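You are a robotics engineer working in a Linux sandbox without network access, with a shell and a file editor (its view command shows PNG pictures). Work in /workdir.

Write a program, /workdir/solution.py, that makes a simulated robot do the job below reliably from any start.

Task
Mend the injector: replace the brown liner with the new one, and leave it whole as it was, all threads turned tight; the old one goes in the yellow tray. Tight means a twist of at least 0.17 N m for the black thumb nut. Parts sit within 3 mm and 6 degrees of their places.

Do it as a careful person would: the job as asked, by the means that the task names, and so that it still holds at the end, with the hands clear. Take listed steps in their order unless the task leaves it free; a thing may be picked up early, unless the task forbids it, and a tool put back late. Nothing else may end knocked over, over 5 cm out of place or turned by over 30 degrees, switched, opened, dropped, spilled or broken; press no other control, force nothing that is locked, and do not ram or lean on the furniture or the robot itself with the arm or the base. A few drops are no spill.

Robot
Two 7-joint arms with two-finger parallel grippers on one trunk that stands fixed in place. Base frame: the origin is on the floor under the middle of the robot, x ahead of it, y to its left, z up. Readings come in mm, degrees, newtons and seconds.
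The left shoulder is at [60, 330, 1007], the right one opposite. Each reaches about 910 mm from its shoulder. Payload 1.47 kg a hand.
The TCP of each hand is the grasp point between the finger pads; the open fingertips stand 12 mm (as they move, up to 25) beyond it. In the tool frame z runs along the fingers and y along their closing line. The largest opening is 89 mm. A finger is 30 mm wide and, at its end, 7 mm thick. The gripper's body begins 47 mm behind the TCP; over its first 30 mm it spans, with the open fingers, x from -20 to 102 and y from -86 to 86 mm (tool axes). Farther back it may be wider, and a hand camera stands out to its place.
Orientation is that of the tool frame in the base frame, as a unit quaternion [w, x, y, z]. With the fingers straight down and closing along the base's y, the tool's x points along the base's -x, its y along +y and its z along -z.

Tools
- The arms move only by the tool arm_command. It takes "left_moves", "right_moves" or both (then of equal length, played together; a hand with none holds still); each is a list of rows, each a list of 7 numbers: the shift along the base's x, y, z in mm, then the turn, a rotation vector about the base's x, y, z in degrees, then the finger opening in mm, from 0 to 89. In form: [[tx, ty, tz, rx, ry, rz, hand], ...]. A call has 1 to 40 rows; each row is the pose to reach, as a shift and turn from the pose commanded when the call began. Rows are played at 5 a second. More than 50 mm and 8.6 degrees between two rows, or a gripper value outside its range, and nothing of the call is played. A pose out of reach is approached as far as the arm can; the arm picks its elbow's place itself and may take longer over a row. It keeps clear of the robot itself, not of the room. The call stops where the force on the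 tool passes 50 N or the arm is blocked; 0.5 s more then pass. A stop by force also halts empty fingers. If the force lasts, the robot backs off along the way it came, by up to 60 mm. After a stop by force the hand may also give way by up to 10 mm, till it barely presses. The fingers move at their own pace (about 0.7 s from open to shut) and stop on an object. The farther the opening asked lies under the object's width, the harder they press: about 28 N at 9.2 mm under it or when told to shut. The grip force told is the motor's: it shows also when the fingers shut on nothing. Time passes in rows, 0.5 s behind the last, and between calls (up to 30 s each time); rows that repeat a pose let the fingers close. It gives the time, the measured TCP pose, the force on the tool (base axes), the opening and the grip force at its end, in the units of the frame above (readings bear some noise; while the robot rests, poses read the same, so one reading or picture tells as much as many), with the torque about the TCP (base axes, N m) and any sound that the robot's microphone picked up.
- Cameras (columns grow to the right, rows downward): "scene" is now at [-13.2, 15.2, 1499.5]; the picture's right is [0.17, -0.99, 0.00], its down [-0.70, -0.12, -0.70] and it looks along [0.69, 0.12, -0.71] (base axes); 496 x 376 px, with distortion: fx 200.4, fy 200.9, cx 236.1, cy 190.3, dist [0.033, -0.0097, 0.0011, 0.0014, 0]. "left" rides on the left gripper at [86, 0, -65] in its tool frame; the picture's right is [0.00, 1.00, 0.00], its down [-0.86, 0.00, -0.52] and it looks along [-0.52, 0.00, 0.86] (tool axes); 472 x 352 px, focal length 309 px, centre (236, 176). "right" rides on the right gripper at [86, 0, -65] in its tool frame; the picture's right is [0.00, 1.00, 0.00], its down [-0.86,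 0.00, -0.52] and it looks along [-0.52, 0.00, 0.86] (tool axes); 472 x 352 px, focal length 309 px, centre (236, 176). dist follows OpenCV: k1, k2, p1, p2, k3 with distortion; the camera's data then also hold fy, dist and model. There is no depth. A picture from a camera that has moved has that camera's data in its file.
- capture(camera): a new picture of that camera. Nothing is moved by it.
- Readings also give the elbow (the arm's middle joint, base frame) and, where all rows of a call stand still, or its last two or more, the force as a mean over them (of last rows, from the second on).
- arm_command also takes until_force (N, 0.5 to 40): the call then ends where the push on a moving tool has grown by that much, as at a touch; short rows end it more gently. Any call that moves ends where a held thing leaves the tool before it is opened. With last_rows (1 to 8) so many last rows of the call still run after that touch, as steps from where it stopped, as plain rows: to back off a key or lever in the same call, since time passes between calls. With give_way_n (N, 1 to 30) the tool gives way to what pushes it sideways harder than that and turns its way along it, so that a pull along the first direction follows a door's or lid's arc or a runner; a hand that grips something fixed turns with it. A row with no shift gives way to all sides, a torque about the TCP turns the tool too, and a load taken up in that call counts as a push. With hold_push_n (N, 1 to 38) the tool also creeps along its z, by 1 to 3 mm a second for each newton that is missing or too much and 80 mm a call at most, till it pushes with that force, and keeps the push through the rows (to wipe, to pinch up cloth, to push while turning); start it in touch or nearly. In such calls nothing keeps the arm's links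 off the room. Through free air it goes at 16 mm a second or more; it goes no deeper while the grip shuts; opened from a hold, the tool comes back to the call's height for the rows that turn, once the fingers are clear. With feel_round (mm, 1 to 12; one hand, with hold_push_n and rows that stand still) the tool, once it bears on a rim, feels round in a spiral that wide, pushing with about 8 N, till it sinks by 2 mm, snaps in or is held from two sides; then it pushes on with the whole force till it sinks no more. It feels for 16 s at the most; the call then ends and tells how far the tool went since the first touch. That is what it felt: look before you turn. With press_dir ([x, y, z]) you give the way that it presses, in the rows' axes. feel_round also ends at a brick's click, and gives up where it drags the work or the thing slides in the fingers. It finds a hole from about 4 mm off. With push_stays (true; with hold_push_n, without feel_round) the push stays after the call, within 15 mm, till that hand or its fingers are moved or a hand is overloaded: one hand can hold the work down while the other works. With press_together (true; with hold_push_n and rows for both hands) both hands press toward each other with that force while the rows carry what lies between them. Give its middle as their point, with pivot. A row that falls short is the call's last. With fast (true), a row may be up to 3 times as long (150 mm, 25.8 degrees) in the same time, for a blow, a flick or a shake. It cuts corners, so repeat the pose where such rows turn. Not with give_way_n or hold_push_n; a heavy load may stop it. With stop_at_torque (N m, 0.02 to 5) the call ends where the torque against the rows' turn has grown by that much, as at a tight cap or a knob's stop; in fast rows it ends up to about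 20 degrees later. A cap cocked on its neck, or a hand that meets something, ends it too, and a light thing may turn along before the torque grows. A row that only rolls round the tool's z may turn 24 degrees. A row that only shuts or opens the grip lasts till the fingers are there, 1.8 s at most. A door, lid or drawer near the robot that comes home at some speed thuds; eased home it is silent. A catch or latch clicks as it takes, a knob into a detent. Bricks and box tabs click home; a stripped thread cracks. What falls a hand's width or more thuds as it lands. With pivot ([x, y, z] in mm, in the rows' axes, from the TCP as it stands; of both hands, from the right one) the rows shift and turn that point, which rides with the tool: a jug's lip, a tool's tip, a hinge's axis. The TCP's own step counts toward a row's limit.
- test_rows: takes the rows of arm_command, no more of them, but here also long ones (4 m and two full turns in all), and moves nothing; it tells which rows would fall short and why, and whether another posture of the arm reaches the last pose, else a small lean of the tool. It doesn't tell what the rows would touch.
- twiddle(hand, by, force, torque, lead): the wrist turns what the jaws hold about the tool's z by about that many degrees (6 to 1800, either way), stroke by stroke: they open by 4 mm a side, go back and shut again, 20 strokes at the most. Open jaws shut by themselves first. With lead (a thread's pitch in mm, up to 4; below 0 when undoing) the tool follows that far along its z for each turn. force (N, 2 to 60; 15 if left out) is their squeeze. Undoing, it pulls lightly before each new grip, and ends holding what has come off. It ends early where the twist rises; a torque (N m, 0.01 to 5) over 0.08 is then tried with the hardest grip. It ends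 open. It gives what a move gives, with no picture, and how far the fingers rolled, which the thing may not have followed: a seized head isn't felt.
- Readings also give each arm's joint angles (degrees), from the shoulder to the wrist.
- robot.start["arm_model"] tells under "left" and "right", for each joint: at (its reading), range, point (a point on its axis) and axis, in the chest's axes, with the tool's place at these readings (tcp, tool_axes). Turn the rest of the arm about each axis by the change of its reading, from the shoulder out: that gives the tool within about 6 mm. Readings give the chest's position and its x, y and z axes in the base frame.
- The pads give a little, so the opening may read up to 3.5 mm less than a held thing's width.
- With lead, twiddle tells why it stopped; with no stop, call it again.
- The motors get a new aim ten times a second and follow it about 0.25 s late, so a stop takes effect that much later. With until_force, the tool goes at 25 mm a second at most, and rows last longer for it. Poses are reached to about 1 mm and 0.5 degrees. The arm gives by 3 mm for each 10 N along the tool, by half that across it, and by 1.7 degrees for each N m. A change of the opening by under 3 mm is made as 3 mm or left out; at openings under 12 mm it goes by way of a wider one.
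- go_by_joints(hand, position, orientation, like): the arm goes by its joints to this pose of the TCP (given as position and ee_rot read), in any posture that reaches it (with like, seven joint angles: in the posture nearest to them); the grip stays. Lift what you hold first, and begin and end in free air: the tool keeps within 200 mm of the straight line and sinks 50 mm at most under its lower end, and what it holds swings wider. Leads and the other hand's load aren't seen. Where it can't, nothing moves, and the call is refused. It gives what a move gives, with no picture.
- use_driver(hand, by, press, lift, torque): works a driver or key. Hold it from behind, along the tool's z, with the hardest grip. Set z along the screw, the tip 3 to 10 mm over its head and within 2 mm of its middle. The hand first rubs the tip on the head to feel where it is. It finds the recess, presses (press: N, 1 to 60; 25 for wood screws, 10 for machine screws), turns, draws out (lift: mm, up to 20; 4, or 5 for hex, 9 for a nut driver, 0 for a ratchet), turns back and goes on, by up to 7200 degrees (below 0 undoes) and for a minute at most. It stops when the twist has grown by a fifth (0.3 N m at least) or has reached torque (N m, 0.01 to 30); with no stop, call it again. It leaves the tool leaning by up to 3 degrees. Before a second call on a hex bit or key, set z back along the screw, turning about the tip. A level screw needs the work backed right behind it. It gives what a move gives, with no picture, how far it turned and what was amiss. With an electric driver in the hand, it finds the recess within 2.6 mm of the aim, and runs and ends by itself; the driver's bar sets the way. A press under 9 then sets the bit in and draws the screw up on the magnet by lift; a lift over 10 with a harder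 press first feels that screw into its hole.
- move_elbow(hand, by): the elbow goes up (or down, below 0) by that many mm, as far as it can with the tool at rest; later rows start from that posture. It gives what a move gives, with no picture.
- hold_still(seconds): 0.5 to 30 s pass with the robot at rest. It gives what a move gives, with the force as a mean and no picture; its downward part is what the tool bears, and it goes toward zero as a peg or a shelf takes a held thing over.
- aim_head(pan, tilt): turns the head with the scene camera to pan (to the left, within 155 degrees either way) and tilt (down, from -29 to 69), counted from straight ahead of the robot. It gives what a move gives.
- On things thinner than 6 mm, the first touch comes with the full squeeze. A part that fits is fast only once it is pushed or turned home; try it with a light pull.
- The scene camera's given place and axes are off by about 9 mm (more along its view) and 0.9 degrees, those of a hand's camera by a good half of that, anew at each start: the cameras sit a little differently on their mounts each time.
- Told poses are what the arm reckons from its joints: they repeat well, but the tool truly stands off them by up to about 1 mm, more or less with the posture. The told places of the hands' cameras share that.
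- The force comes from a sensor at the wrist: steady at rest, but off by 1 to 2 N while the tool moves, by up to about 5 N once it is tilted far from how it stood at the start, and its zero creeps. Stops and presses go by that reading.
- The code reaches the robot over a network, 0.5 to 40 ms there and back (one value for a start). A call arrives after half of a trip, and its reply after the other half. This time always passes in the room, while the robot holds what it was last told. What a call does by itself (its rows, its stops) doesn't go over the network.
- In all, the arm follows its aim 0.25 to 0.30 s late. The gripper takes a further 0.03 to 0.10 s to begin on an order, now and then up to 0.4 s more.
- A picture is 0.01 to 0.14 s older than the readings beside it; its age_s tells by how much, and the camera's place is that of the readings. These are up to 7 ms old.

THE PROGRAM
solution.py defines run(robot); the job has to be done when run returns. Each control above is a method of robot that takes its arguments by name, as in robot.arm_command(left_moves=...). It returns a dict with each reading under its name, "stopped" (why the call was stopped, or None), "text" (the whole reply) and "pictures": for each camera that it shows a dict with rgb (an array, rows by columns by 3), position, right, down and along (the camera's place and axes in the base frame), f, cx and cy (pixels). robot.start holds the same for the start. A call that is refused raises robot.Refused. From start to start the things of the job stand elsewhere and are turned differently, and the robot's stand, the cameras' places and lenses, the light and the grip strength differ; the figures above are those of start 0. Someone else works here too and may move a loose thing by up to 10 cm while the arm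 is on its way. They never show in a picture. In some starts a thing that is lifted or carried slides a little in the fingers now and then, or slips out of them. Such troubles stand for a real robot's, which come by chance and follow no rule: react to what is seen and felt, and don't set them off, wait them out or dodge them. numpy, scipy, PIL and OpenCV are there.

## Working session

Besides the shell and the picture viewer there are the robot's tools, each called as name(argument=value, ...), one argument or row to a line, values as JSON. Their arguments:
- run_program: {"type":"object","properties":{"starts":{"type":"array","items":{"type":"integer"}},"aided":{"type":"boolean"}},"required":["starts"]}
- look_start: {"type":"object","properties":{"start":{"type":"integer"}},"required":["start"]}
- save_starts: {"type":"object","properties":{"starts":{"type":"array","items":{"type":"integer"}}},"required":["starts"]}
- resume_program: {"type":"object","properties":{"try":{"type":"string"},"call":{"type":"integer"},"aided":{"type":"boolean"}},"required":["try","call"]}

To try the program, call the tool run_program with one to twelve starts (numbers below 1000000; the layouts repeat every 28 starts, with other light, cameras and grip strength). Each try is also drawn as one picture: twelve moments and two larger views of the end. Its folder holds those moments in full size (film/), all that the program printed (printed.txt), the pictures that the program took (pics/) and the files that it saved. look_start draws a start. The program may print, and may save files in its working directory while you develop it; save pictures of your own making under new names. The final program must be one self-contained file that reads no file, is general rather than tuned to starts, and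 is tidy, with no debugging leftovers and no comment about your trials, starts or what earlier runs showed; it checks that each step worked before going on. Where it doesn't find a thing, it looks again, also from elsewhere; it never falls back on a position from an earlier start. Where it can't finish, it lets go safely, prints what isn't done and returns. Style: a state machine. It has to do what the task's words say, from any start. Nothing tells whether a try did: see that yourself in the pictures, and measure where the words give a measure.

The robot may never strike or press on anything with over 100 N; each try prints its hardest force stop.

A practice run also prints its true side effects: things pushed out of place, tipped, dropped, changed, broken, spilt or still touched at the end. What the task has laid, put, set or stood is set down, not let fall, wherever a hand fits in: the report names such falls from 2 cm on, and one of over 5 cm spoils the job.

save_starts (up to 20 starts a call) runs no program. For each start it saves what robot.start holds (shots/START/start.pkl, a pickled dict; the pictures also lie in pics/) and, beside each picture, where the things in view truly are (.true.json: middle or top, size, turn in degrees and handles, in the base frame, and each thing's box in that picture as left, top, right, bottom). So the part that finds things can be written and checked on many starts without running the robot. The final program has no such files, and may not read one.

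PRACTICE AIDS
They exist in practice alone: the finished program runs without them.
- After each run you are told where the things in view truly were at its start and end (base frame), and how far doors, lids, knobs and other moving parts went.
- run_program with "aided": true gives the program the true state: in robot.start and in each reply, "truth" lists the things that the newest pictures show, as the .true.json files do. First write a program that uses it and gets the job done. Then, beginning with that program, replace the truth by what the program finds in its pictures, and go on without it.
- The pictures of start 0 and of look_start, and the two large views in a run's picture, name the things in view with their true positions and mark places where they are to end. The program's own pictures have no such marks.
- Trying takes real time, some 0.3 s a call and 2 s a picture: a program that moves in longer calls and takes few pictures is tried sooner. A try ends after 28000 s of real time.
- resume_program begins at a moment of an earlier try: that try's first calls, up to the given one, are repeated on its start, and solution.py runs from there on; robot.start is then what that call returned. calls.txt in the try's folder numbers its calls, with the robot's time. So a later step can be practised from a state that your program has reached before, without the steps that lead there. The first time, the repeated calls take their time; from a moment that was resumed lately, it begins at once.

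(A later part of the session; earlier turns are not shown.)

```bash
cd /workdir/dev; cat p1_geom.py p2_model.py p3_fit.py
```

```text
import cv2
import numpy as np
from scipy.spatial.transform import Rotation

BENCH = 750.0
UP = np.array([0.0, 0.0, 1.0])


# ---------------------------------------------------------------- poses (4 x 4 matrices, mm and degrees)

def shift(x=0.0, y=0.0, z=0.0):
    pose = np.eye(4)
    pose[:3, 3] = x, y, z
    return pose


def turn(x=0.0, y=0.0, z=0.0):
    pose = np.eye(4)
    pose[:3, :3] = Rotation.from_rotvec([x, y, z], degrees=True).as_matrix()
    return pose


def inverse(pose):
    back = np.eye(4)
    back[:3, :3] = pose[:3, :3].T
    back[:3, 3] = -pose[:3, :3].T @ pose[:3, 3]
    return back


def apply(pose, points):
    return np.asarray(points, float) @ pose[:3, :3].T + pose[:3, 3]


def nudge(six):
    return shift(*six[:3]) @ turn(*six[3:])


def rotvec(pose):
    return Rotation.from_matrix(pose[:3, :3]).as_rotvec(degrees=True)


def bearing(vector):
    return float(np.degrees(np.arctan2(vector[1], vector[0])))


def heading(degrees):
    return np.array([np.cos(np.radians(degrees)), np.sin(np.radians(degrees)), 0.0])


def wrap(degrees, period=360.0):
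    return (degrees + period / 2) % period - period / 2


def length(vector):
    return float(np.linalg.norm(vector))


def at(position, height):
    return np.array([position[0], position[1], height], float)


def yaw_of(pose):
    return bearing(pose[:3, 0])


# ---------------------------------------------------------------- shapes

def disc(diameter, x=0.0, corners=24):
    angles = np.arange(corners) * 2 * np.pi / corners
    return np.stack([x + diameter / 2 * np.cos(angles), diameter / 2 * np.sin(angles)], 1)


def slab(long, wide, radius=0.0):
    points = []
    for quarter, (sx, sy) in enumerate([(1, 1), (-1, 1), (-1, -1), (1, -1)]):
        middle = np.array([sx * (long / 2 - radius), sy * (wide / 2 - radius)])
        for angle in np.linspace(0, 90, 5) if radius else [0]:
            points.append(middle + radius * heading(90 * quarter + angle)[:2])
    return np.array(points)


class Prism:
    """A convex outline drawn out from z = low to z = high. A flat one is a mark on a face."""

    def __init__(self, colour, outline, low, high):
        self.colour, self.outline, self.low, self.high = colour, outline, low, high
        sides = np.roll(outline, -1, 0) - outline
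        normals = np.stack([sides[:, 1], -sides[:, 0], 0 * sides[:, 0]], 1)
        normals /= np.linalg.norm(normals, axis=1)[:, None]
        self.normals = np.vstack([normals, UP, -UP])
        self.offsets = np.r_[(normals[:, :2] * outline).sum(1), high, -low]
        self.middle = np.r_[outline.mean(0), (low + high) / 2]

    def entry(self, eye, rays, grow=0.0):
        """For each ray, the multiple of it at which it enters the prism (inf for a miss)."""
        room = self.offsets + grow - self.normals @ eye
        rate = rays @ self.normals.T
        rate[np.abs(rate) < 1e-9] = 1e-9
        reach = room / rate
        enter = np.where(rate < 0, reach, -np.inf).max(1)
        leave = np.where(rate > 0, reach, np.inf).min(1)
        return np.where((enter <= leave + 1e-9) & (leave > 0), enter, np.inf)

    def distance(self, points):
        return (points @ self.normals.T - self.offsets).max(1)

    def corners(self):
        return np.vstack([np.c_[self.outline, np.full(len(self.outline), z)] for z in (self.low, self.high)])

    def silhouette(self, eye, spacing):
        """Points on the outline seen from the eye, and the outline's direction at each."""
        count = len(self.outline)
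        facing = self.normals @ eye > self.offsets
        side, lower, upper = facing[:count], *np.split(self.corners(), 2)
        if self.low == self.high:
            edges = [(upper, np.roll(upper, -1, 0), np.full(count, facing[-2]))]
        else:
            edges = [(upper, np.roll(upper, -1, 0), side != facing[-2]),
                     (lower, np.roll(lower, -1, 0), side != facing[-1]),
                     (lower, upper, side != np.roll(side, 1))]
        points, tangents = [np.zeros((0, 3))], [np.zeros((0, 3))]
        for starts, ends, used in edges:
            for start, end in zip(starts[used], ends[used]):
                span = length(end - start)
                steps = max(1, int(span / spacing))
                points.append(start + np.outer((np.arange(steps) + 0.5) / steps, end - start))
                tangents.append(np.tile((end - start) / span, (steps, 1)))
        return np.vstack(points), np.vstack(tangents)


def moved(shape, x=0.0, z=0.0):
    return [Prism(prism.colour, prism.outline + [x, 0], prism.low + z, prism.high + z) for prism in shape]


# Each shape stands on z = 0 of its own frame. The injector's bar runs along its x.
PLATE_TOP, FLANGE_TOP, STUD_TOP, STUD_X = 10.5, 76.0, 99.0, 45.0
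LINER_LENGTH, HOLDER_TOP, HOLDER_FLOOR, TRAY_FLOOR, TRAY_RIM = 78.0, 35.0, 4.0, 4.0, 24.0
BODY = [Prism('teal', slab(150, 120), 0, PLATE_TOP),
        Prism('column', slab(48, 44.5, 3), PLATE_TOP, 68.5),
        Prism('grey', slab(115, 36.5, 9), 68.5, FLANGE_TOP),
        *(Prism('steel', disc(5, x, 8), FLANGE_TOP, STUD_TOP) for x in (STUD_X, -STUD_X))]
HEAD = [Prism('grey', slab(112, 30.2, 8), 0, 10), Prism('grey', disc(21), 10, 22.5),
        Prism('green', disc(20.3), 22.5, 35.5), Prism('red', disc(5.2, 0, 12), 36, 36),
        *(Prism('hole', disc(5.5, x, 12), 10, 10) for x in (STUD_X, -STUD_X))]
NUT = [Prism('black', disc(13), 0, 6.5), Prism('black', disc(24.4), 6.5, 20)]
RING = [Prism('black', disc(15.7), 0, 8.6)]
OLD_LINER = [Prism('brown', disc(6.35, 0, 12), 0, LINER_LENGTH)]
NEW_LINER = [Prism('blue', disc(6.35, 0, 12), 0, LINER_LENGTH)]
HOLDER = [Prism('white', disc(92), 0, HOLDER_TOP)]
TRAY = [Prism('yellow', slab(130, 110), 0, TRAY_FLOOR),
        *(Prism('yellow', slab(4, 110) + [x, 0], 0, TRAY_RIM) for x in (63, -63)),
        *(Prism('yellow', slab(130, 4) + [0, y], 0, TRAY_RIM) for y in (53, -53))]


def fingertip(opening):
    """How far the fingertips stand beyond the TCP."""
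    return float(np.interp(opening, [25, 33, 40, 60, 89], [24.7, 24.2, 23.7, 20.6, 11.6]))


def finger_shape(opening, grow=0.0):
    """Pads, ribs and links of both fingers in the tool's frame."""
    tip, shape = fingertip(opening), []
    for side in (1, -1):
        for wide, thick, low, high in ((30, 7, tip - 40, tip), (22, 12.5, tip - 40, tip - 9), (30, 38, -60, tip - 32)):
            outline = slab(wide + 2 * grow, thick + grow) + [0, side * (opening + thick + grow) / 2]
            shape.append(Prism('finger', outline, low, high + grow))
    return shape


def gripper_points(opening):
    """Points all over the fingers, the gripper's body and the wrist, in the tool's frame."""
    boxes = finger_shape(opening) + [Prism('body', slab(122, 172) + [41, 0], -130, -47), Prism('wrist', slab(100, 100), -300, -130)]
    points = []
    for box in boxes:
        low, high = box.corners().min(0), box.corners().max(0)
        spacing = 8 if box.colour == 'finger' else 20
        grid = np.stack(np.meshgrid(*(np.linspace(a, b, int((b - a) / spacing) + 2) for a, b in zip(low, high))), -1).reshape(-1, 3)
        points.append(grid[box.distance(grid) > -0.01])
    return np.vstack(points)


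def contrast_table():
    """The step of colour, as weights of red, green and blue, from a face to what lies beside it."""
    brightness = np.ones(3) / 3
    table = {('red', 'green'): np.array([-0.5, 0.5, 0.0]), ('hole', 'grey'): brightness}
    for dark in ('black', 'teal', 'brown'):
        for light in ('grey', 'bench', 'white', 'yellow'):
            table[dark, light], table[light, dark] = brightness, -brightness
    for light in ('grey', 'bench', 'white'):
        table['green', light] = np.array([0.7, -0.3, 0.0])
        table['blue', light] = np.array([0.7, 0.0, -0.3])
    table['black', 'teal'] = np.array([0.0, 0.5, 0.5])
    table['blue', 'teal'] = np.array([0.0, 0.0, -1.0])
    table['brown', 'teal'] = np.array([-0.5, 0.25, 0.25])
    return table


CONTRAST = contrast_table()
WEAK_EDGE = 3.0
PIXEL_ORIGIN = -0.5


# ---------------------------------------------------------------- pictures and fitting shapes to them

class Picture:
    """A picture with its camera's pose (x right, y down, z along the view)."""

    def __init__(self, data):
        self.rgb = np.asarray(data['rgb'], np.float32)
        self.focal = np.array([data['f'], data.get('fy', data['f'])], float)
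        self.centre = np.array([data['cx'], data['cy']], float)
        self.dist = np.array(data.get('dist', np.zeros(5)), float)
        self.told = shift(*data['position'])
        axes = np.stack([data['right'], data['down'], data['along']], 1)
        self.told[:3, :3] = Rotation.from_matrix(axes).as_matrix()
        self.pose = self.told
        self.tool = None
        self.fingers = []

    def pixels(self, local):
        """Pixel places of points given in the camera's own frame."""
        x, y = (local[..., axis] / np.maximum(local[..., 2], 1.0) for axis in (0, 1))
        k1, k2, p1, p2, _ = self.dist
        r2 = np.minimum(x * x + y * y, 4.0)
        gain = 1 + k1 * r2 + k2 * r2 * r2
        bent = np.stack([x * gain + 2 * p1 * x * y + p2 * (r2 + 2 * x * x),
                         y * gain + p1 * (r2 + 2 * y * y) + 2 * p2 * x * y], -1)
        return bent * self.focal + self.centre + PIXEL_ORIGIN

    def project(self, points):
        return self.pixels(apply(inverse(self.pose), points))

    def rays(self, pixels):
        flat = (np.asarray(pixels, float) - self.centre - PIXEL_ORIGIN) / self.focal
        return np.c_[flat, np.ones(len(flat))] @ self.pose[:3, :3].T

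    def inside(self, pixels, margin=0.0):
        size = np.array(self.rgb.shape[1::-1]) - 1
        return ((pixels >= margin) & (pixels <= size - margin)).all(-1)

    def sample(self, pixels):
        pixels = pixels.astype(np.float32)
        return cv2.remap(self.rgb, pixels[..., 0], pixels[..., 1], cv2.INTER_LINEAR, borderMode=cv2.BORDER_REPLICATE)


def cast(picture, pixels, scene):
    """For each pixel, the index in the scene (a list of prisms with poses) of what it shows, or -1."""
    rays, eye = picture.rays(pixels), picture.pose[:3, 3]
    depths = np.full((len(scene) + 1, len(rays)), 1e6)
    for index, (prism, pose) in enumerate(scene):
        grow = 0.05 if prism.low == prism.high else 0.0
        back = inverse(pose)
        depths[index + 1] = prism.entry(apply(back, eye), rays @ back[:3, :3].T, grow)
    return depths.argmin(0) - 1


def placed(shape, pose):
    return [(prism, pose) for prism in shape]


def edge_samples(picture, shape, pose, others, spacing):
    """Where the shape's outline should show with clear contrast: its points in the shape's frame, the
    outward direction in the picture and the expected step of colour."""
    scene = placed(shape, pose) + others + picture.fingers
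    eye = apply(inverse(pose), picture.pose[:3, 3])
    found = [(index, *prism.silhouette(eye, spacing)) for index, prism in enumerate(shape)]
    owner = np.concatenate([np.full(len(points), index) for index, points, _ in found])
    points, tangents = (np.vstack([item[k] for item in found]) for k in (1, 2))
    pixels = picture.project(apply(pose, points))
    along = picture.project(apply(pose, points + 0.1 * tangents)) - pixels
    along /= np.linalg.norm(along, axis=1)[:, None] + 1e-9
    outward = np.stack([along[:, 1], -along[:, 0]], 1)
    middles = picture.project(apply(pose, np.array([prism.middle for prism in shape])))[owner]
    outward *= np.sign(((pixels - middles) * outward).sum(1))[:, None]
    probes = [pixels + outward * offset for offset in (-0.3, -2.0, 0.3, 3.0)]
    shown = cast(picture, np.vstack(probes), scene).reshape(4, -1)
    names = np.array([prism.colour for prism, _ in scene] + ['bench'])[shown]
    keep = picture.inside(pixels, 4) & (shown[0] == owner) & (names[1] == names[0]) & (names[2] == names[3])
    steps = np.array([CONTRAST.get(pair, np.zeros(3)) for pair in zip(names[0], names[3])]).reshape(-1, 3)
    keep &= steps.any(1)
    return points[keep], outward[keep], steps[keep]


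def find_edges(picture, pixels, outward, steps, radius):
    """How far outward of each pixel the edge lies, and how strong it is."""
    offsets = np.arange(-radius - 1, radius + 1.01, 0.5)
    along = np.stack([-outward[:, 1], outward[:, 0]], 1)
    line = pixels[:, None] + outward[:, None] * offsets[None, :, None]
    colours = sum(picture.sample(line + along[:, None] * side) for side in (-1, 0, 1)) / 3
    profile = (colours * steps[:, None]).sum(2)
    slope = profile[:, 2:] - profile[:, :-2]
    nearness = 1 - 0.3 * (offsets[2:-2] / radius) ** 2
    best = (slope[:, 1:-1] * nearness).argmax(1) + 1
    before, peak, after = (slope[np.arange(len(best)), best + k] for k in (-1, 0, 1))
    fine = np.clip(0.5 * (after - before) / np.maximum(2 * peak - before - after, 1e-6), -1, 1)
    return offsets[best + 1] + 0.5 * fine, peak


def fit_edges(items, sigmas, radii, spacing=2.5):
    """Finds the numbers that lay the shapes' outlines on the pictures' edges.

    Each item is (picture, shape, others, locate); locate(numbers) gives the camera's pose and the
    shape's. The numbers start at zero and are held there loosely by their sigmas. Returns them and, for
    each item, the share and the count of its outline's points that lie on an edge."""
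    sigmas = np.array(sigmas, float)
    numbers = np.zeros(len(sigmas))

    def pixels_of(picture, locate, points, values):
        camera, pose = locate(values)
        return picture.pixels(apply(inverse(camera) @ pose, points))

    for radius in radii:
        rows, misses, weights, owners = [], [], [], []
        for index, (picture, shape, others, locate) in enumerate(items):
            picture.pose, pose = locate(numbers)
            points, outward, steps = edge_samples(picture, shape, pose, others, spacing)
            if len(points):
                pixels = pixels_of(picture, locate, points, numbers)
                miss, strength = find_edges(picture, pixels, outward, steps, radius)
                moved = [pixels_of(picture, locate, points, numbers + 0.01 * unit) for unit in np.eye(len(numbers))]
                rows.append(np.stack([((new - pixels) * outward).sum(1) / 0.01 for new in moved], 1))
                misses.append(miss)
                weights.append(np.clip((strength - WEAK_EDGE) / (2 * WEAK_EDGE), 0, 1))
                owners.append(np.full(len(points), index))
        if not rows:
            return numbers, [(0.0, 0)] * len(items)
        jacobian, miss, weight, owner = np.vstack(rows), *map(np.concatenate, (misses, weights, owners))
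        step = np.zeros(len(numbers))
        for scale in np.geomspace(radius, max(0.5, radius / 6), 6):
            trust = weight / (1 + ((miss - jacobian @ step) / scale) ** 2) ** 2
            step = np.linalg.solve(jacobian.T * trust @ jacobian + np.diag(sigmas ** -2),
                                   jacobian.T @ (trust * miss) - numbers / sigmas ** 2)
        numbers = numbers + step
    good = (np.abs(miss - jacobian @ step) < 1.0) & (weight > 0)
    return numbers, [(good[owner == k].sum() / max(1, (owner == k).sum()), int(good[owner == k].sum()))
                     for k in range(len(items))]
```

```bash
cd /workdir/dev; cat p4_find.py p5_hand.py
```

```text
# ---------------------------------------------------------------- finding things by colour

def colour_maps(picture):
    """For each colour, how much each pixel looks like it (0 to 1), judged against the bench's white."""
    rgb = cv2.GaussianBlur(picture.rgb, (0, 0), 0.6)
    flat = rgb[::3, ::3].reshape(-1, 3)
    level = flat.mean(1)
    white = np.median(flat[(level >= np.percentile(level, 70)) & (level <= np.percentile(level, 92))], 0)
    red, green, blue = np.moveaxis(rgb / white, 2, 0)
    light = (red + green + blue) / 3
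    spread = np.maximum(np.maximum(red, green), blue) - np.minimum(np.minimum(red, green), blue)

    def ramp(value, low, high):
        return np.clip((value - low) / (high - low), 0, 1)

    cool = (np.minimum(green, blue) - red) / (light + 0.1)
    smooth = cv2.medianBlur(light.astype(np.float32), 5)
    even = smooth / cv2.dilate(smooth, np.ones((15, 15), np.uint8)).clip(0.1)
    return {'teal': ramp(cool, 0.04, 0.12) * ramp(light, 0.65, 0.5) * ramp(np.abs(green - blue), 0.14, 0.08),
            'yellow': ramp((np.minimum(red, green) - blue) / (light + 0.1), 0.3, 0.5),
            'green': ramp((green - np.maximum(red, blue)) / (light + 0.1), 0.1, 0.22),
            'blue': ramp((blue - red) / (light + 0.1), 0.08, 0.3) * ramp(blue - green, 0.0, 0.05),
            'brown': ramp((red - blue) / (light + 0.1), 0.15, 0.3) * ramp(red, 0.7, 0.55),
            'black': ramp(light, 0.48, 0.36) * ramp(spread / (light + 0.1), 0.2, 0.12),
            'bench': ramp(light, 0.6, 0.72) * ramp(spread, 0.18, 0.12),
            'even': ramp(even, 0.82, 0.88)}


def open_view(picture):
    """Where the picture isn't covered by the fingers."""
    free = np.ones(picture.rgb.shape[:2], np.uint8)
    for prism, pose in picture.fingers:
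        cv2.fillConvexPoly(free, cv2.convexHull(picture.project(apply(pose, prism.corners())).astype(np.int32)), 0)
    return cv2.erode(free, np.ones((5, 5), np.uint8)).astype(np.float32)


class Plan:
    """The pictures' colours laid out on a grid over the part of the bench that the hand can work on."""
    CELL = 2.0
    XS, YS = np.arange(330, 900, CELL), np.arange(-480, 680, CELL)
    GRID = np.stack([*np.meshgrid(XS, YS, indexing='ij'), np.zeros((len(XS), len(YS)))], -1)

    def __init__(self, pictures):
        self.views = [(picture, colour_maps(picture), open_view(picture)) for picture in pictures]

    def layers(self, colour, height):
        """For each picture, the colour's map on the plane at this height, and where it is in view."""
        for picture, maps, free in self.views:
            local = apply(inverse(picture.pose), self.GRID + height * UP)
            pixels = picture.pixels(local).astype(np.float32)
            seen = (cv2.remap(free, pixels, None, cv2.INTER_LINEAR) > 0.99) & (local[..., 2] > 20)
            yield cv2.remap(maps[colour].astype(np.float32), pixels, None, cv2.INTER_LINEAR) * seen, seen

    def layer(self, colour, height):
        values, seen = (np.sum(stack, 0) for stack in zip(*self.layers(colour, height)))
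        return (values / np.maximum(seen, 1)).astype(np.float32), seen > 0

    def find_slab(self, colour, long, wide, height):
        """The best match of a coloured rectangle with bench round it: its score, place and bearing."""
        inner, seen = self.layer(colour, height)
        outer = self.layer('bench', height)[0] - inner
        span = np.arange(-60, 61) * self.CELL
        dx, dy = np.meshgrid(span, span, indexing='ij')
        best = (-1.0, None, 0.0)
        for yaw in np.arange(0, 180, 4.0):
            c, s, _ = heading(yaw)
            gap = np.maximum(np.abs(dx * c + dy * s) - long / 2, np.abs(dy * c - dx * s) - wide / 2)
            bands = [((gap > low) & (gap < high)).astype(np.float32) for low, high in ((-24, -1), (1, 12))]
            score = sum(cv2.filter2D(image, -1, band / band.sum(), borderType=cv2.BORDER_CONSTANT)
                        for image, band in zip((1.4 * inner, 0.6 * outer), bands)) / 2
            cell = np.unravel_index(score.argmax(), score.shape)
            if score[cell] > best[0]:
                best = (float(score[cell]), self.GRID[cell], yaw)
        return best

    def find_rod(self, colour, low, high):
        """The best match of a thin upright rod of this colour between two heights: its score and place."""
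        stack = [self.layer(colour, height)[0] for height in np.linspace(low, high, 6)]
        thin = [image - cv2.morphologyEx(image, cv2.MORPH_OPEN, np.ones((11, 11), np.uint8)) for image in stack]
        score = cv2.GaussianBlur(0.5 * (np.mean(thin, 0) + np.min(thin, 0)), (0, 0), 0.8)
        cell = np.unravel_index(score.argmax(), score.shape)
        return float(score[cell]), self.GRID[cell]

    def room(self, place):
        """For each cell of the bench round a place: how far it is from anything, and from the bench's edge."""
        bare = (self.layer('bench', BENCH)[0] > 0.5) & (self.layer('even', BENCH)[0] > 0.62)
        bare = cv2.morphologyEx(cv2.medianBlur(bare.astype(np.uint8), 3), cv2.MORPH_OPEN, np.ones((9, 9), np.uint8))
        labels = cv2.connectedComponents(bare, connectivity=4)[1]
        near = np.linalg.norm(self.GRID - at(place, 0), axis=2) < 130
        bare = (labels == np.bincount(labels[near & (bare > 0)]).argmax()).astype(np.uint8)
        bench = cv2.fillConvexPoly(bare.copy(), cv2.convexHull(cv2.findNonZero(bare)), 1)
        return [cv2.distanceTransform(np.pad(mask, 1), cv2.DIST_L2, 5)[1:-1, 1:-1] * self.CELL for mask in (bare, bench)]


# ---------------------------------------------------------------- the hand

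class Trouble(Exception):
    """A step didn't work."""


class Slipped(Trouble):
    """The held thing has left the fingers."""


def stance(position, yaw, pitch=0.0):
    """The tool's pose. At yaw 0 its camera looks along x; a pitch above 0 swings the fingers that way."""
    return shift(*position) @ turn(z=yaw) @ turn(y=180 - pitch)


class Hand:
    """One arm with its gripper and camera. Its yaw is counted on through the range of the last joint."""
    STRETCH, WRIST_BACK, WRIST_ASIDE = 641.0, 247.0, 76.0

    def __init__(self, robot, side):
        self.robot, self.side = robot, side
        self.sense = 1 if side == 'left' else -1
        self.shoulder = np.add(robot.start['chest position'], robot.start['arm_model'][side]['point'][0])
        self.reply = robot.start
        self.opening = 89.0
        self.holding = False
        self.mount = inverse(self.pose) @ Picture(robot.start['pictures'][side]).told

    def reading(self, name):
        return np.array(self.reply[f'{self.side}_{name}'], float)

    @property
    def position(self):
        return self.reading('position')

    @property
    def width(self):
        return float(self.reading('width'))

    @property
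    def pose(self):
        pose = shift(*self.position)
        pose[:3, :3] = Rotation.from_quat(np.roll(self.reading('ee_rot'), -1)).as_matrix()
        return pose

    @property
    def yaw(self):
        expected = self.mid_yaw(self.position) + self.sense * self.reading('joint angles')[6]
        return expected + wrap(bearing(self.pose[:3, 1]) - 90 - expected)

    @property
    def pitch(self):
        fingers = self.pose[:3, 2]
        return float(np.degrees(np.arctan2(fingers @ heading(self.yaw), -fingers[2])))

    def mid_yaw(self, position):
        """The yaw at which the last joint stands in the middle of its range."""
        return bearing(position - self.shoulder) + 180 * self.sense

    def easy_yaw(self, position, yaw, period=360.0):
        """Of the yaws that are alike, the one that suits the last joint."""
        liked = self.mid_yaw(position) - (0 if period > 180 else 45 * self.sense)
        return liked + wrap(yaw - liked, period)

    def slack(self, pose):
        """By how much the arm could stretch beyond this pose."""
        fingers = pose[:3, 2]
        arm = pose[:3, 3] - self.WRIST_BACK * fingers - self.shoulder
        aside = arm - (arm @ fingers) * fingers
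        return self.STRETCH - length(arm - self.WRIST_ASIDE * aside / length(aside))

    def within_reach(self, position, spare=12.0, yaw=0.0, pitch=0.0):
        """The nearest place that the hand reaches."""
        position = np.array(position, float)
        while self.slack(stance(position, yaw, pitch)) < spare:
            position = position - heading(bearing(position - self.shoulder))
        return position

    def play(self, rows, **options):
        """Plays rows of shift and turn with the present opening. Tells whether they ran to their end."""
        rows = [[float(value) for value in (*row, self.opening)] for row in rows]
        self.reply = self.robot.arm_command(**{self.side + '_moves': rows}, **options)
        if self.holding and self.width < self.opening + 2:
            self.holding = False
            raise Slipped('it slipped out of the fingers')
        return not self.reply['stopped']

    def path(self, start, goal, step):
        """Poses on the straight way between two stances, drawn in where the arm wouldn't reach."""
        spare = min(8.0, *(self.slack(stance(end[:3], *end[3:])) - 0.1 for end in (start, goal)))
        spots = np.array([np.r_[self.within_reach(spot[:3], spare, *spot[3:]), spot[3:]] for spot in np.linspace(start, goal, 100)])
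        gaps = np.diff(spots, axis=0)
        effort = np.r_[0, np.cumsum(np.maximum(np.linalg.norm(gaps[:, :3], axis=1) / step, np.linalg.norm(gaps[:, 3:], axis=1) / 8))]
        marks = np.linspace(0, effort[-1], int(effort[-1]) + 2)[1:]
        return np.stack([np.interp(marks, effort, column) for column in spots.T], 1)

    def go(self, position=None, yaw=None, pitch=0.0, step=35.0, within=1.5):
        """Goes to a pose through free air and makes sure that it got there."""
        goal = np.r_[self.position if position is None else position, self.yaw if yaw is None else yaw, pitch]
        for attempt in range(8):
            now, back = np.r_[self.position, self.yaw, self.pitch], inverse(self.pose)
            off, askew = length((goal - now)[:3]), length((goal - now)[3:])
            if off < (within if attempt < 3 else 1.5) and askew < (0.7 if attempt < 3 else 1.5):
                return
            spots = self.path(now, goal, step)
            rows = [[*(spot[:3] - now[:3]), *rotvec(stance(spot[:3], *spot[3:]) @ back)] for spot in spots[:21]]
            if not self.play(rows + rows[-1:] * (len(spots) <= 21)):
                raise Trouble('the hand was stopped on its way')
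            if 'out of reach' in self.reply['text'] and length(self.position - goal[:3]) > off - 2 > 0:
                break
        raise Trouble('a pose is out of reach')

    def slide(self, way, step=10.0, **options):
        """Shifts the hand without turning it. Tells whether it went all the way."""
        way = np.asarray(way, float)
        count = int(np.clip(np.ceil(length(way) / step), 1, 39))
        rows = [[*(way * k / count), 0, 0, 0] for k in range(1, count + 1)]
        return self.play(rows + rows[-1:], **options)

    def touch(self, way, force=2.0, step=1.5):
        """Shifts the hand till it meets something. Tells whether it did."""
        return not self.slide(way, step, until_force=force)

    def roll(self, degrees, step=22.5, opening=None, rise=0.0, **options):
        """Turns the upright hand about its own axis, after setting its fingers and its height. Tells whether it
        went all the way."""
        count = int(np.ceil(abs(degrees) / step)) or 1
        rows = [[0, 0, rise, 0, 0, degrees * k / count] for k in range(1, count + 1)]
        if opening is not None:
            self.opening, self.holding = opening, False
            rows = [[0] * 6, [0] * 6, [0, 0, rise, 0, 0, 0]] + rows
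        return self.play(rows, **options)

    def move_to(self, position, force=3.0, step=1.2):
        """Goes toward a place through what may be in the way. Tells by how much it fell short."""
        for attempt in range(4):
            before = self.position
            if not self.touch(position - before, force, step):
                return 0.0
            if attempt and length(self.position - before) < 1.0:
                break
        return length(position - self.position)

    def open_to(self, opening):
        if opening != self.opening:
            self.opening, self.holding = opening, False
            self.play([[0] * 6] * 2)

    def grip(self, width):
        """Shuts the fingers on a thing of this width."""
        self.opening = max(0.0, width - 10)
        self.play([[0] * 6] * 3)
        self.check_grip(width)

    def check_grip(self, width):
        if abs(self.width - width + 0.4) > 2.0:
            raise Trouble(f'the fingers shut to {self.width:.1f} mm instead of {width:.1f}')
        self.holding = True

    def unwind(self, position, yaw):
        """Goes by the joints to a pose with the fingers down, in the plain posture with the elbow up."""
        like = [-self.sense * bearing(position - self.shoulder), 20, 0, 90, 0, 70, self.sense * (yaw - self.mid_yaw(position))]
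        orientation = np.roll(Rotation.from_matrix(stance(position, yaw)[:3, :3]).as_quat(), 1)
        self.reply = self.robot.go_by_joints(hand=self.side, position=[float(value) for value in position],
                                             orientation=orientation.tolist(), like=[float(value) for value in like])

    def look(self):
        picture = Picture(self.robot.capture(camera=self.side)['pictures'][self.side])
        picture.tool = self.pose
        picture.pose = picture.tool @ self.mount
        picture.fingers = placed(finger_shape(self.width, 1.5), picture.tool)
        return picture
```

```bash
cd /workdir/dev; cat p6_job.py
```

```text
# ---------------------------------------------------------------- what is where

class Part:
    """A loose part. Its pose is in the tool's frame while it is held, else in the base frame."""

    def __init__(self, name, shape, width, grip, seat, rim, place='injector'):
        self.name, self.shape, self.width = name, shape, width
        self.grip = grip        # height of the fingertips over its foot
        self.seat = seat        # its place in the injector's frame
        self.rim = rim          # height in that frame at which it stands when it misses its hole or pin
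        self.place, self.pose = place, None
        self.thread = None      # of a nut: 'on', 'off' or 'tight'
        self.opening = width + (9.5 if shape is NUT else 14)


class World:
    """What the robot knows about the things on the bench."""

    def __init__(self, hand):
        self.hand = hand
        self.nuts = [Part('a thumb nut', NUT, 24.4, 5.0, shift(x, 0, 86), STUD_TOP) for x in (STUD_X, -STUD_X)]
        self.head = Part('the head', HEAD, 30.2, 2.0, shift(z=FLANGE_TOP), STUD_TOP)
        self.ring = Part('the seal ring', RING, 15.7, 1.8, shift(z=FLANGE_TOP), 16 + LINER_LENGTH)
        self.old = Part('the brown liner', OLD_LINER, 6.35, 63.0, shift(z=16), FLANGE_TOP)
        self.new = Part('the new liner', NEW_LINER, 6.35, 63.0, shift(z=16), FLANGE_TOP, 'holder')
        self.parts = [*self.nuts, self.head, self.ring, self.old, self.new]
        for nut in self.nuts:
            nut.thread = 'on'
        self.injector = self.holder = self.tray = None
        self.room = self.margin = None

    @property
    def held(self):
        return next((part for part in self.parts if part.place == 'hand'), None)

    def seat_of(self, part):
        return part.seat @ shift(z=THREAD_LENGTH if part.thread == 'off' else 0.0)

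    def pose_of(self, part):
        if part.place == 'injector':
            return self.injector @ self.seat_of(part)
        return self.hand.pose @ part.pose if part.place == 'hand' else part.pose

    def assembly(self, without=None):
        """The shape of the injector with the parts that are on it."""
        shape = list(BODY)
        for part in self.parts:
            if part.place == 'injector' and part is not without:
                shape += moved(part.shape, *self.seat_of(part)[[0, 2], 3])
        return shape

    def scene(self, *without):
        """All known prisms with their poses, but for those of the given parts and shapes."""
        things = [(BODY, self.injector), (HOLDER, self.holder), (TRAY, self.tray)]
        things = [(shape, pose) for shape, pose in things if not any(shape is thing for thing in without)]
        things += [(part.shape, self.pose_of(part)) for part in self.parts if part not in without and part.place != 'lost']
        return [item for shape, pose in things if pose is not None for item in placed(shape, pose)]

    def clearance(self, tool, opening, *without):
        points = apply(tool, gripper_points(opening))
        return min(prism.distance(apply(inverse(pose), points)).min() for prism, pose in self.scene(*without))

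    def sight_injector(self, picture, radii=(8, 5, 3, 2, 2)):
        """Corrects the injector's pose from a picture."""
        start = self.injector
        others = self.scene(BODY, *(part for part in self.parts if part.place == 'injector'))
        numbers, [(share, count)] = fit_edges(
            [(picture, self.assembly(), others, lambda n: (picture.pose, start @ shift(*n[:2]) @ turn(z=n[2])))], [8, 8, 6], radii)
        dbg('injector', numbers, share, count)
        if share < 0.6 or count < 40:
            raise Trouble("the injector isn't where it was")
        self.injector = start @ shift(*numbers[:2]) @ turn(z=numbers[2])

    def sight_part(self, part, pictures, sigmas, radii=(10, 6, 4, 3, 2)):
        """Fits a part's outline to pictures. Gives its change of pose as six numbers, and whether it was seen."""
        start, others = self.pose_of(part), self.scene(part)
        items = [(picture, part.shape, others, lambda n, picture=picture: (picture.pose, start @ nudge(n))) for picture in pictures]
        numbers, marks = fit_edges(items, np.maximum(sigmas, 1e-3), radii, spacing=1.5)
        count = sum(count for _, count in marks)
        share = sum(share * count for share, count in marks) / max(count, 1)
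        dbg(part.name, part.place, numbers, share, count)
        return numbers, share > 0.6 and count >= 6


# ---------------------------------------------------------------- the job

TRAVEL, TRAVEL_WITH_LINER = BENCH + 152.0, BENCH + 200.0
THREAD_LENGTH, STROKE, TIGHT = 5.0, 270.0, 0.17
SURVEY = [((430, 330, 1080), 45), ((470, 160, 1080), 15), ((480, -30, 1080), -10)]


class Job:
    """The state machine. Each state is a method that returns the next one."""

    def __init__(self, robot):
        self.robot = robot
        self.hand = Hand(robot, 'left')
        self.world = World(self.hand)
        self.part = None
        self.home = None
        self.troubles = 0

    def run(self):
        state = self.prepare
        while state:
            dbg('==', state.__name__, self.part and self.part.name)
            try:
                state = state()
            except (Trouble, self.robot.Refused) as trouble:
                print(f'{state.__name__}: {trouble}')
                state = None

    # ---- moves that several states share

    def travel(self, position, yaw, pitch=0.0):
        """Rises above everything, goes across and comes to the given pose."""
        hand, held = self.hand, self.world.held
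        height = TRAVEL_WITH_LINER if held in (self.world.old, self.world.new) else TRAVEL
        if hand.position[2] < height - 2:
            hand.go(hand.within_reach(at(hand.position, height), 3, hand.yaw, hand.pitch), pitch=hand.pitch)
        hand.go(hand.within_reach(at(position, max(height, position[2])), 3, yaw, pitch), yaw, pitch)
        if length(hand.position - position) > 2:
            hand.go(hand.within_reach(position, 3, yaw, pitch), yaw, pitch)

    def sink(self, position, careful=14.0, within=0.5):
        """Goes down to a place, slowly at the last. Tells by how much it fell short."""
        hand = self.hand
        if hand.position[2] > position[2] + careful + 2:
            if hand.move_to(position + careful * UP, 4.0, 5.0) > 2:
                return length(position - hand.position)
        hand.go(at(position, hand.position[2]), pitch=hand.pitch, within=within)
        return hand.move_to(position)

    def reach_down(self, position):
        short = self.sink(position)
        if short > 2:
            raise Trouble(f'the fingers met something {short:.0f} mm too early')

    def lift(self, height):
        if self.hand.move_to(self.hand.position + height * UP, 6.0, 2.5) > 2:
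            raise Trouble("it doesn't come free")

    def hold(self, part):
        """Shuts the fingers on a part and notes how it sits in them."""
        pose = self.world.pose_of(part)
        self.hand.grip(part.width)
        part.pose, part.place = inverse(self.hand.pose) @ pose, 'hand'
        dbg('held', part.pose[:3, 3], self.hand.width)
        part.pose[1, 3] = 0.0

    def let_go(self, part, place):
        part.pose, part.place, part.yaw = self.world.pose_of(part), place, self.hand.yaw
        self.hand.open_to(part.opening)

    def rise(self):
        hand = self.hand
        hand.go(hand.within_reach(at(hand.position, TRAVEL), 3, hand.yaw, hand.pitch), pitch=hand.pitch)

    def twist(self):
        return float(self.hand.reading('ft_torque')[2])

    # ---- states

    def prepare(self):
        """Puts the right arm out of the way and brings the left one into a plain posture."""
        other = Hand(self.robot, 'right')
        other.unwind(np.array([330.0, -480.0, 1100.0]), -45)
        self.hand.unwind(np.array(SURVEY[0][0], float), SURVEY[0][1])
        return self.survey

    def survey(self):
        """Finds the things, and measures how the camera sits on the hand from views all round the injector."""
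        hand, world = self.hand, self.world
        pictures = []
        for position, yaw in SURVEY:
            hand.go(position, yaw, -12)
            pictures.append(hand.look())
        score, place, yaw = Plan(pictures).find_slab('teal', 150, 120, BENCH + PLATE_TOP)
        for height, way in ((990, 1), (TRAVEL + 3, -1)):
            position = hand.within_reach(at(place, height))
            hand.go(position, hand.mid_yaw(position) - 135 * way)
            pictures.append(hand.look())
            for _ in range(3):
                hand.roll(90 * way)
                pictures.append(hand.look())
        score, place, yaw = Plan(pictures[-8:-4]).find_slab('teal', 150, 120, BENCH + PLATE_TOP)
        start, mount = shift(*at(place, BENCH)) @ turn(z=yaw), hand.mount

        def locate(picture):
            return lambda n: (picture.tool @ mount @ nudge(n[:6]), start @ shift(*n[6:8]) @ turn(z=n[8]))

        numbers, marks = fit_edges([(picture, world.assembly(), [], locate(picture)) for picture in pictures],
                                   [10, 10, 10, 2, 2, 2, 8, 8, 5], [14, 10, 6, 4, 3, 2, 2])
        dbg('calibration', numbers, np.array([mark[0] for mark in marks]) * 100)
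        if any(share < 0.55 for share, count in marks[-8:]):
            raise Trouble("the views of the injector don't agree")
        hand.mount, world.injector = mount @ nudge(numbers[:6]), locate(pictures[0])(numbers)[1]
        self.home = world.injector
        for picture in pictures:
            picture.pose = picture.tool @ hand.mount
        plan = Plan(pictures)
        world.room, world.margin = plan.room(world.injector[:3, 3])
        score, place, yaw = plan.find_slab('yellow', 130, 110, BENCH + 18)
        world.tray = shift(*at(place, BENCH)) @ turn(z=yaw)
        score, place = plan.find_rod('blue', BENCH + 40, BENCH + 78)
        world.holder = shift(*at(place, BENCH))
        world.new.pose = world.holder @ shift(z=HOLDER_FLOOR)
        dbg('injector', world.injector[:3, 3], yaw_of(world.injector), 'tray', world.tray[:3, 3], 'holder', place)
        return self.decide

    def decide(self):
        """Picks the next step from where the parts are."""
        world = self.world
        swapped = world.old.place == 'tray'
        self.part = world.held
        if self.part:
            return self.discard if self.part is world.old else self.fit if swapped else self.park
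        order = [world.new, world.ring, world.head, *world.nuts] if swapped else world.parts[:5]
        for part in order:
            self.part = part
            if part.place != 'injector' and not swapped or part.place == 'injector' and swapped and part.thread != 'off':
                continue
            if self.shortfall() > 0:
                return self.pull_nearer
            if part.place == 'injector' and part.thread:
                return self.screw if swapped else self.unscrew
            return self.take
        return self.check

    def shortfall(self):
        """By how much the injector stands too far off for the upright hand."""
        spots = [at(apply(self.world.injector, [x, 0, 0]), z) for x, z in ((STUD_X, TRAVEL), (-STUD_X, TRAVEL), (0, TRAVEL + 20))]
        return 6.0 - min(self.hand.slack(stance(spot, 0)) for spot in spots)

    def pull_nearer(self):
        middle = self.world.injector[:3, 3]
        self.slide_injector(middle - (self.shortfall() + 10) * heading(bearing(middle - self.hand.shoulder)))
        return self.decide

    def slide_injector(self, goal):
        """Takes the injector by its column, with the hand leaning for reach, and slides it over the bench."""
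        hand, world = self.hand, self.world
        hand.open_to(62)
        for _ in range(2):
            middle = world.injector[:3, 3]
            yaw = hand.mid_yaw(middle) + wrap(yaw_of(world.injector) - hand.mid_yaw(middle), 180)
            self.travel(at(middle, TRAVEL), yaw, -25)
            world.sight_injector(hand.look())
        middle = world.injector[:3, 3]
        self.reach_down(at(middle + 10 * heading(yaw), BENCH + 83))
        hand.grip(44.5)
        before = hand.position
        hand.slide(at(goal - middle, 0), 4.0)
        world.injector = shift(*at(hand.position - before, 0)) @ world.injector
        hand.open_to(62)
        self.rise()
        world.sight_injector(hand.look())

    def reach_nut(self, nut, way):
        """Brings the open fingers round a nut on its stud, with the wrist wound back for a stroke that way."""
        hand, world = self.hand, self.world
        hand.open_to(nut.opening)
        spot = world.pose_of(nut)[:3, 3]
        self.travel(at(spot, TRAVEL), hand.mid_yaw(spot) - way * STROKE / 2)
        world.sight_injector(hand.look())
        height = BENCH + nut.seat[2, 3] + 8.5 + fingertip(nut.width)
        self.reach_down(at(world.pose_of(nut)[:3, 3], height))
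        return height

    def stroke(self, nut, degrees, **options):
        """Grips a nut and turns it. Tells whether it turned all the way."""
        whole = self.hand.roll(degrees, opening=nut.width - 10, **options)
        self.hand.check_grip(nut.width)
        return whole

    def wind_back(self, nut, way, height):
        hand = self.hand
        hand.roll(hand.mid_yaw(hand.position) - way * STROKE / 2 - hand.yaw, opening=nut.opening, rise=height - hand.position[2])

    def unscrew(self):
        """Turns a nut back, stroke by stroke, till a light pull lifts it."""
        hand, nut = self.hand, self.part
        height = self.reach_nut(nut, 1)
        for stroke in range(14):
            self.stroke(nut, STROKE)
            if stroke >= 6 and not hand.touch(4 * UP, 3.0, 1.0):
                dbg('off after', stroke + 1)
                nut.thread = 'off'
                nut.pose = inverse(hand.pose) @ shift(*at(hand.position, BENCH + nut.seat[2, 3] + THREAD_LENGTH + 4))
                nut.place = 'hand'
                self.lift(14)
                return self.decide
            self.wind_back(nut, 1, height)
        raise Trouble("the nut doesn't come off")

    def screw(self):
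        """Runs a nut down and tightens it."""
        hand, nut = self.hand, self.part
        height = self.reach_nut(nut, -1)
        for stroke in range(14):
            seated = not self.stroke(nut, -STROKE, rise=-0.8, stop_at_torque=0.12)
            self.wind_back(nut, -1, height)
            if seated:
                break
        else:
            raise Trouble("the nut doesn't run down")
        dbg('seated after', stroke + 1)
        for torque in (0.3, 0.25, 0.2):
            zero, yaw = self.twist(), hand.yaw
            whole = self.stroke(nut, -120, step=5, stop_at_torque=torque)
            dbg('twist', torque, whole, hand.yaw - yaw, self.twist() - zero)
            self.wind_back(nut, -1, height)
        nut.thread = 'tight'
        self.rise()
        self.confirm(nut)
        return self.decide

    def confirm(self, part):
        """Makes sure by a picture that a part sits in its place on the injector."""
        picture = self.hand.look()
        self.world.sight_injector(picture)
        numbers, seen = self.world.sight_part(part, [picture], [0, 0, 5, 0, 0, 0])
        if not seen or abs(numbers[2]) > 2:
            raise Trouble(f"{part.name} isn't in its place")

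    def take(self):
        """Looks at a part, grips it and lifts it free."""
        hand, world, part = self.hand, self.world, self.part
        hand.open_to(part.opening)
        spot = world.pose_of(part)[:3, 3]
        if part.place == 'injector':
            self.travel(at(spot, TRAVEL), hand.easy_yaw(spot, yaw_of(world.injector), 180))
            world.sight_injector(hand.look())
        else:
            self.travel(at(spot, TRAVEL), hand.mid_yaw(spot) + 90)
            pictures = [hand.look()]
            hand.roll(-180)
            pictures.append(hand.look())
            numbers, seen = world.sight_part(part, pictures, [8, 8, 0, 0, 0, 10 * (part is world.head)])
            if not seen:
                raise Trouble(f"{part.name} isn't where it was")
            part.pose = part.pose @ nudge(numbers)
        position, yaw, pitch = self.grasp(part)
        self.travel(at(position, TRAVEL), yaw, pitch)
        self.reach_down(position)
        top = BENCH + (HOLDER_TOP if part.place == 'holder' else part.rim if part.place == 'injector' else 0)
        self.hold(part)
        self.lift(top + 6 - world.pose_of(part)[2, 3])
        return self.decide

    def grasp(self, part):
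        """The tool's position, yaw and pitch for gripping a part."""
        hand, world = self.hand, self.world
        pose = world.pose_of(part)
        spot, pitch = pose[:3, 3], 30.0 if part is world.old else 0.0
        if part is world.head and part.place == 'bench':
            yaws = [part.yaw + wrap(yaw_of(pose) - part.yaw, 180)]
        elif part.place == 'injector' and not pitch:
            yaws = [hand.easy_yaw(spot, yaw_of(pose), 180)]
        else:
            yaws = hand.mid_yaw(spot) + np.arange(-120, 121, 15)
        best = None
        for yaw in yaws:
            tips = spot + (part.grip + 15 * np.sin(np.radians(abs(pitch)))) * UP + 3 * np.sign(pitch) * heading(yaw)
            position = tips - fingertip(part.width) * stance(tips, yaw, pitch)[:3, 2]
            slack = hand.slack(stance(at(position, TRAVEL + (pitch and 48)), yaw, pitch))
            clear = world.clearance(stance(position + 10 * UP, yaw, pitch), part.opening, part)
            score = min(slack, 20) + 3 * min(clear, 25) - 0.03 * abs(yaw - hand.yaw)
            if best is None or score > best[0]:
                best = score, position, yaw, pitch, slack, clear
        dbg('grasp', *best)
        return best[1:4]

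    def free_spot(self, part):
        """A bare place near the injector where the hand can set a part down: its position and the tool's yaw."""
        hand, world = self.hand, self.world
        cells, room = Plan.GRID[::5, ::5].reshape(-1, 3), world.room[::5, ::5].ravel()
        radius = 57 if part is world.head else 13
        good = (room > radius + 25) & (cells[:, 0] < max(world.injector[0, 3], world.holder[0, 3]) + 20)
        for other in world.parts:
            if other.place == 'bench':
                good &= np.linalg.norm(cells - at(other.pose[:3, 3], 0), axis=1) > (100 if world.head in (part, other) else 60)
        cost = np.linalg.norm(cells - at(world.injector[:3, 3], 0), axis=1) - np.minimum(world.margin[::5, ::5].ravel(), 130)
        for cell in cells[good][np.argsort(cost[good])]:
            if hand.slack(stance(at(cell, TRAVEL), 0)) < 25 or length(at(cell - world.injector[:3, 3], 0)) < 140:
                continue
            for yaw in hand.mid_yaw(cell) + np.array([-45, -90, 0, 45, 90]):
                tool = stance(at(cell, BENCH + 26), yaw)
                if world.clearance(tool, part.opening, *(other for other in world.parts if other.place in ('hand', 'bench'))) > 25:
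                    return at(cell, BENCH), yaw
        raise Trouble('there is no free place on the bench')

    def park(self):
        """Sets the held part down on the bench."""
        hand, part = self.hand, self.part
        spot, yaw = self.free_spot(part)
        dbg('spot', spot, yaw)
        dbg(hand.look() and 'lifted')
        self.travel(at(spot, TRAVEL), yaw)
        dbg(hand.look() and 'carried')
        hang = hand.position[2] - self.world.pose_of(part)[2, 3]
        short = self.sink(spot + (hang - 5) * UP, 18, 1.5)
        dbg(hand.look() and 'down')
        dbg('short', short)
        if not 0 < short < 12:
            raise Trouble(f"{part.name} didn't come to stand on the bench")
        self.let_go(part, 'bench')
        part.pose = shift(*at(part.pose[:3, 3], BENCH)) @ turn(z=yaw_of(part.pose))
        self.rise()
        return self.decide

    def discard(self):
        """Lays the old liner in the tray, with the hand leaning so that the liner is nearly level."""
        hand, world, part = self.hand, self.world, self.part
        middle = world.tray[:3, 3]
        best, pitch = None, -45.0
        for yaw in hand.mid_yaw(middle) + np.arange(-60, 61, 10):
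            liner = stance([0, 0, 0], yaw, pitch) @ part.pose
            foot, top = apply(liner, [[0, 0, 0], [0, 0, LINER_LENGTH]])
            position = at(middle - (foot + 1.4 * top) / 2.4, BENCH + TRAY_FLOOR + 3 - foot[2])
            slack = hand.slack(stance(at(position, TRAVEL), yaw, pitch))
            clear = world.clearance(stance(position + 6 * UP, yaw, pitch), part.opening, part)
            score = min(slack, 20) + 3 * min(clear, 15) - 0.01 * abs(yaw - hand.mid_yaw(middle))
            if best is None or score > best[0]:
                best = score, position, yaw, slack, clear
        dbg('lay', *best)
        position, yaw = best[1:3]
        self.travel(at(position, TRAVEL), yaw, pitch)
        hand.look()
        short = self.sink(position - 10 * UP, 24, 1.5)
        dbg(hand.look() and 'down')
        dbg('short', short)
        self.let_go(part, 'tray')
        self.rise()
        hand.look()
        return self.decide

    def fit(self):
        """Puts the held part in its place on the injector."""
        hand, world, part = self.hand, self.world, self.part
        for attempt in range(4):
            self.line_up(part, attempt == 0)
            picture = hand.look()
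            world.sight_injector(picture)
            sigmas = [1, 1, 0.3 if attempt else 2, 0, 0, 0]
            numbers, seen = world.sight_part(part, [picture], sigmas, (6, 4, 3, 2))
            if seen:
                part.pose = part.pose @ nudge(numbers)
            self.line_up(part, False)
            seat = world.injector @ world.seat_of(part)
            self.sink(hand.position + (seat[2, 3] - 4 - world.pose_of(part)[2, 3]) * UP, 40)
            gap = world.pose_of(part)[2, 3] - seat[2, 3]
            dbg('gap', gap, hand.reading('ft_force'))
            if gap < 3:
                self.let_go(part, 'injector')
                self.rise()
                self.confirm(part)
                return self.decide
            hand.look()
        raise Trouble(f"{part.name} doesn't go into its place")

    def line_up(self, part, from_afar):
        """Holds a part just over its place on the injector."""
        hand, world = self.hand, self.world
        spot = apply(world.injector, at(part.seat[:3, 3], part.rim + 6))
        twisted = yaw_of(world.pose_of(part)) - hand.yaw
        yaw = hand.easy_yaw(spot, yaw_of(world.injector) - twisted * (part is world.head), 180)
        position = spot - (stance([0, 0, 0], yaw) @ part.pose)[:3, 3]
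        if from_afar:
            self.travel(at(position, max(TRAVEL, position[2])), yaw)
        hand.go(position, yaw, within=0.35)

    def check(self):
        if length(self.world.injector[:3, 3] - self.home[:3, 3]) > 15:
            self.slide_injector(self.home[:3, 3])
        self.travel(np.array(SURVEY[0][0], float), 90)
        print('The injector is mended.')


def run(robot):
    Job(robot).run()
```

```bash
cd /workdir; ls runs/014_start5 | grep -v '^v[0-9]' ; tail -5 runs/014_start5/printed.txt; tail -8 runs/014_start5/trace.txt | cut -c1-330; cat dev/off.py dev/mont.py; ls runs/014_start5/film
```

```text
calls.txt
film
film.png
pics
printed.txt
solution.py
trace.txt
[107 236s v19] == park the head
[107 236s v19] spot [510. 270. 750.] 82.38
[108 236s v20] lifted
park: it slipped out of the fingers
real time 170 s
103 227.2 arm 2x[-0.6  0.8  0.1 -0.1 -0.2  0.  44.2] -> [549.9, 14.2, 866.3] w44.2 g0 F[0.0, -0.2, 0.2] T[0.03, 0.0, 0.0] J[20, 28, 15, 98, -9, 56, -82] 
104 228.2 arm 2x[ 0.6 -0.3 -0.3 -0.1  0.3 -0.  44.2] -> [550.9, 13.8, 865.7] w44.2 g0 F[0.0, -0.1, 0.4] T[0.02, -0.01, 0.0] J[20, 28, 16, 97, -8, 56, -83] 
105 231.3 arm 13x[ -0.4   0.1 -13.3   0.    0.    0.   44.2] until_force=3.0 -> [550.5, 13.6, 852.8] w44.2 g0 F[-0.3, -0.4, 0.6] T[0.06, -0.03, -0.01] J[20, 29, 15, 98, -8, 54, -82] 
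106 232.7 arm 3x[ 0.   0.   0.   0.   0.   0.  20.2] -> [550.4, 13.7, 852.9] w30.1 g26 F[-0.7, 0.0, 0.8] T[0.05, -0.03, 0.02] J[20, 29, 15, 98, -8, 54, -82] 
107 235.8 arm 13x[ 0.   0.  29.   0.   0.   0.  20.2] until_force=6.0 -> [550.4, 14.4, 881.8] w30.1 g27 F[-0.1, -0.2, -0.8] T[0.03, -0.02, 0.0] J[19, 27, 16, 96, -8, 58, -83] 
108 capture left v020
109 237.0 arm 2x[ 0.   0.  20.2  0.1  0.1 -0.  20.2] -> [550.4, 13.6, 901.5] w30.1 g26 F[0.0, -0.3, -0.9] T[0.03, -0.01, 0.0] J[19, 26, 16, 95, -7, 60, -83] 
110 239.3 arm 9x[-40.4 256.4   0.5   0.5  -0.   22.9  20.2] -> [509.8, 270.5, 902.5] w19.8 g0 F[-0.1, -0.3, 0.4] T[0.06, -0.01, -0.01] J[2, 2, 6, 126, -1, 52, -90] heard: thud | stopped in row 9 (left hand): the held thing left the tool; the commanded pose is now the measured one
import pickle,glob,sys,time
for f in('p1_geom','p2_model','p3_fit','p4_find','p5_hand'): exec(open(f'/workdir/dev/{f}.py').read())
np.set_printoptions(precision=2,suppress=True,linewidth=170)
def load(f,mount=None):
    d=pickle.load(open(f,'rb')); p=Picture(d['data']); p.tool=d['tool']; p.mount=d['mount'] if mount is None else mount
    p.pose=p.tool@p.mount; p.fingers=placed(finger_shape(d['width'],1.5),p.tool); p.truth=d['truth']; p.width=d['width']; return p
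def true(p,name):
    return [t for t in p.truth or [] if t['name']==name]
def draw(p,scene,sc=3,crop=None):
    im=cv2.resize(p.rgb.astype('u1'),None,fx=sc,fy=sc,interpolation=cv2.INTER_CUBIC)
    for pr,pose in scene:
        eye=apply(inverse(pose),p.pose[:3,3]); pts,_=pr.silhouette(eye,1.5)
        top=np.vstack([np.linspace(a,b,max(2,int(length(a-b)/2))) for a,b in zip(pr.outline,np.roll(pr.outline,1,0))])
        pts=np.vstack([pts,np.c_[top,np.full(len(top),pr.high)]])
        for u,v in (p.project(apply(pose,pts))+0.5)*sc-0.5: cv2.circle(im,(int(round(u)),int(round(v))),1 if sc>4 else 0,(255,0,255),-1)
    if crop: im=im[crop[1]*sc:crop[3]*sc,crop[0]*sc:crop[2]*sc]
    return im
def save(ims,cols,name='/tmp/a.png'):
    while len(ims)%cols: ims.append(ims[0]*0)
    cv2.imwrite(name,np.vstack([np.hstack(ims[i:i+cols]) for i in range(0,len(ims),cols)])[...,::-1])
WHOLE=BODY+moved(HEAD,0,76)+moved(NUT,45,86)+moved(NUT,-45,86)
import sys
from PIL import Image, ImageDraw
out=sys.argv[1]; cols=int(sys.argv[2]); sc=float(sys.argv[3]); rot=int(sys.argv[4]); fs=sys.argv[5:]
ims=[Image.open(f).convert('RGB') for f in fs]
ims=[i.rotate(180) if rot else i for i in ims]
ims=[i.resize((int(i.width*sc),int(i.height*sc)),Image.BICUBIC) for i in ims]
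w=max(i.width for i in ims);h=max(i.height for i in ims)
W=Image.new('RGB',(w*cols,h*((len(ims)+cols-1)//cols)))
for k,i in enumerate(ims):
    ImageDraw.Draw(i).text((3,3),fs[k].split('/')[-1],fill=(255,255,0))
    W.paste(i,((k%cols)*w,(k//cols)*h))
W.save(out)
00_0s.png
01_17s.png
02_34s.png
03_57s.png
04_73s.png
05_94s.png
06_110s.png
07_132s.png
08_148s.png
09_183s.png
10_207s.png
11_239s.png
```

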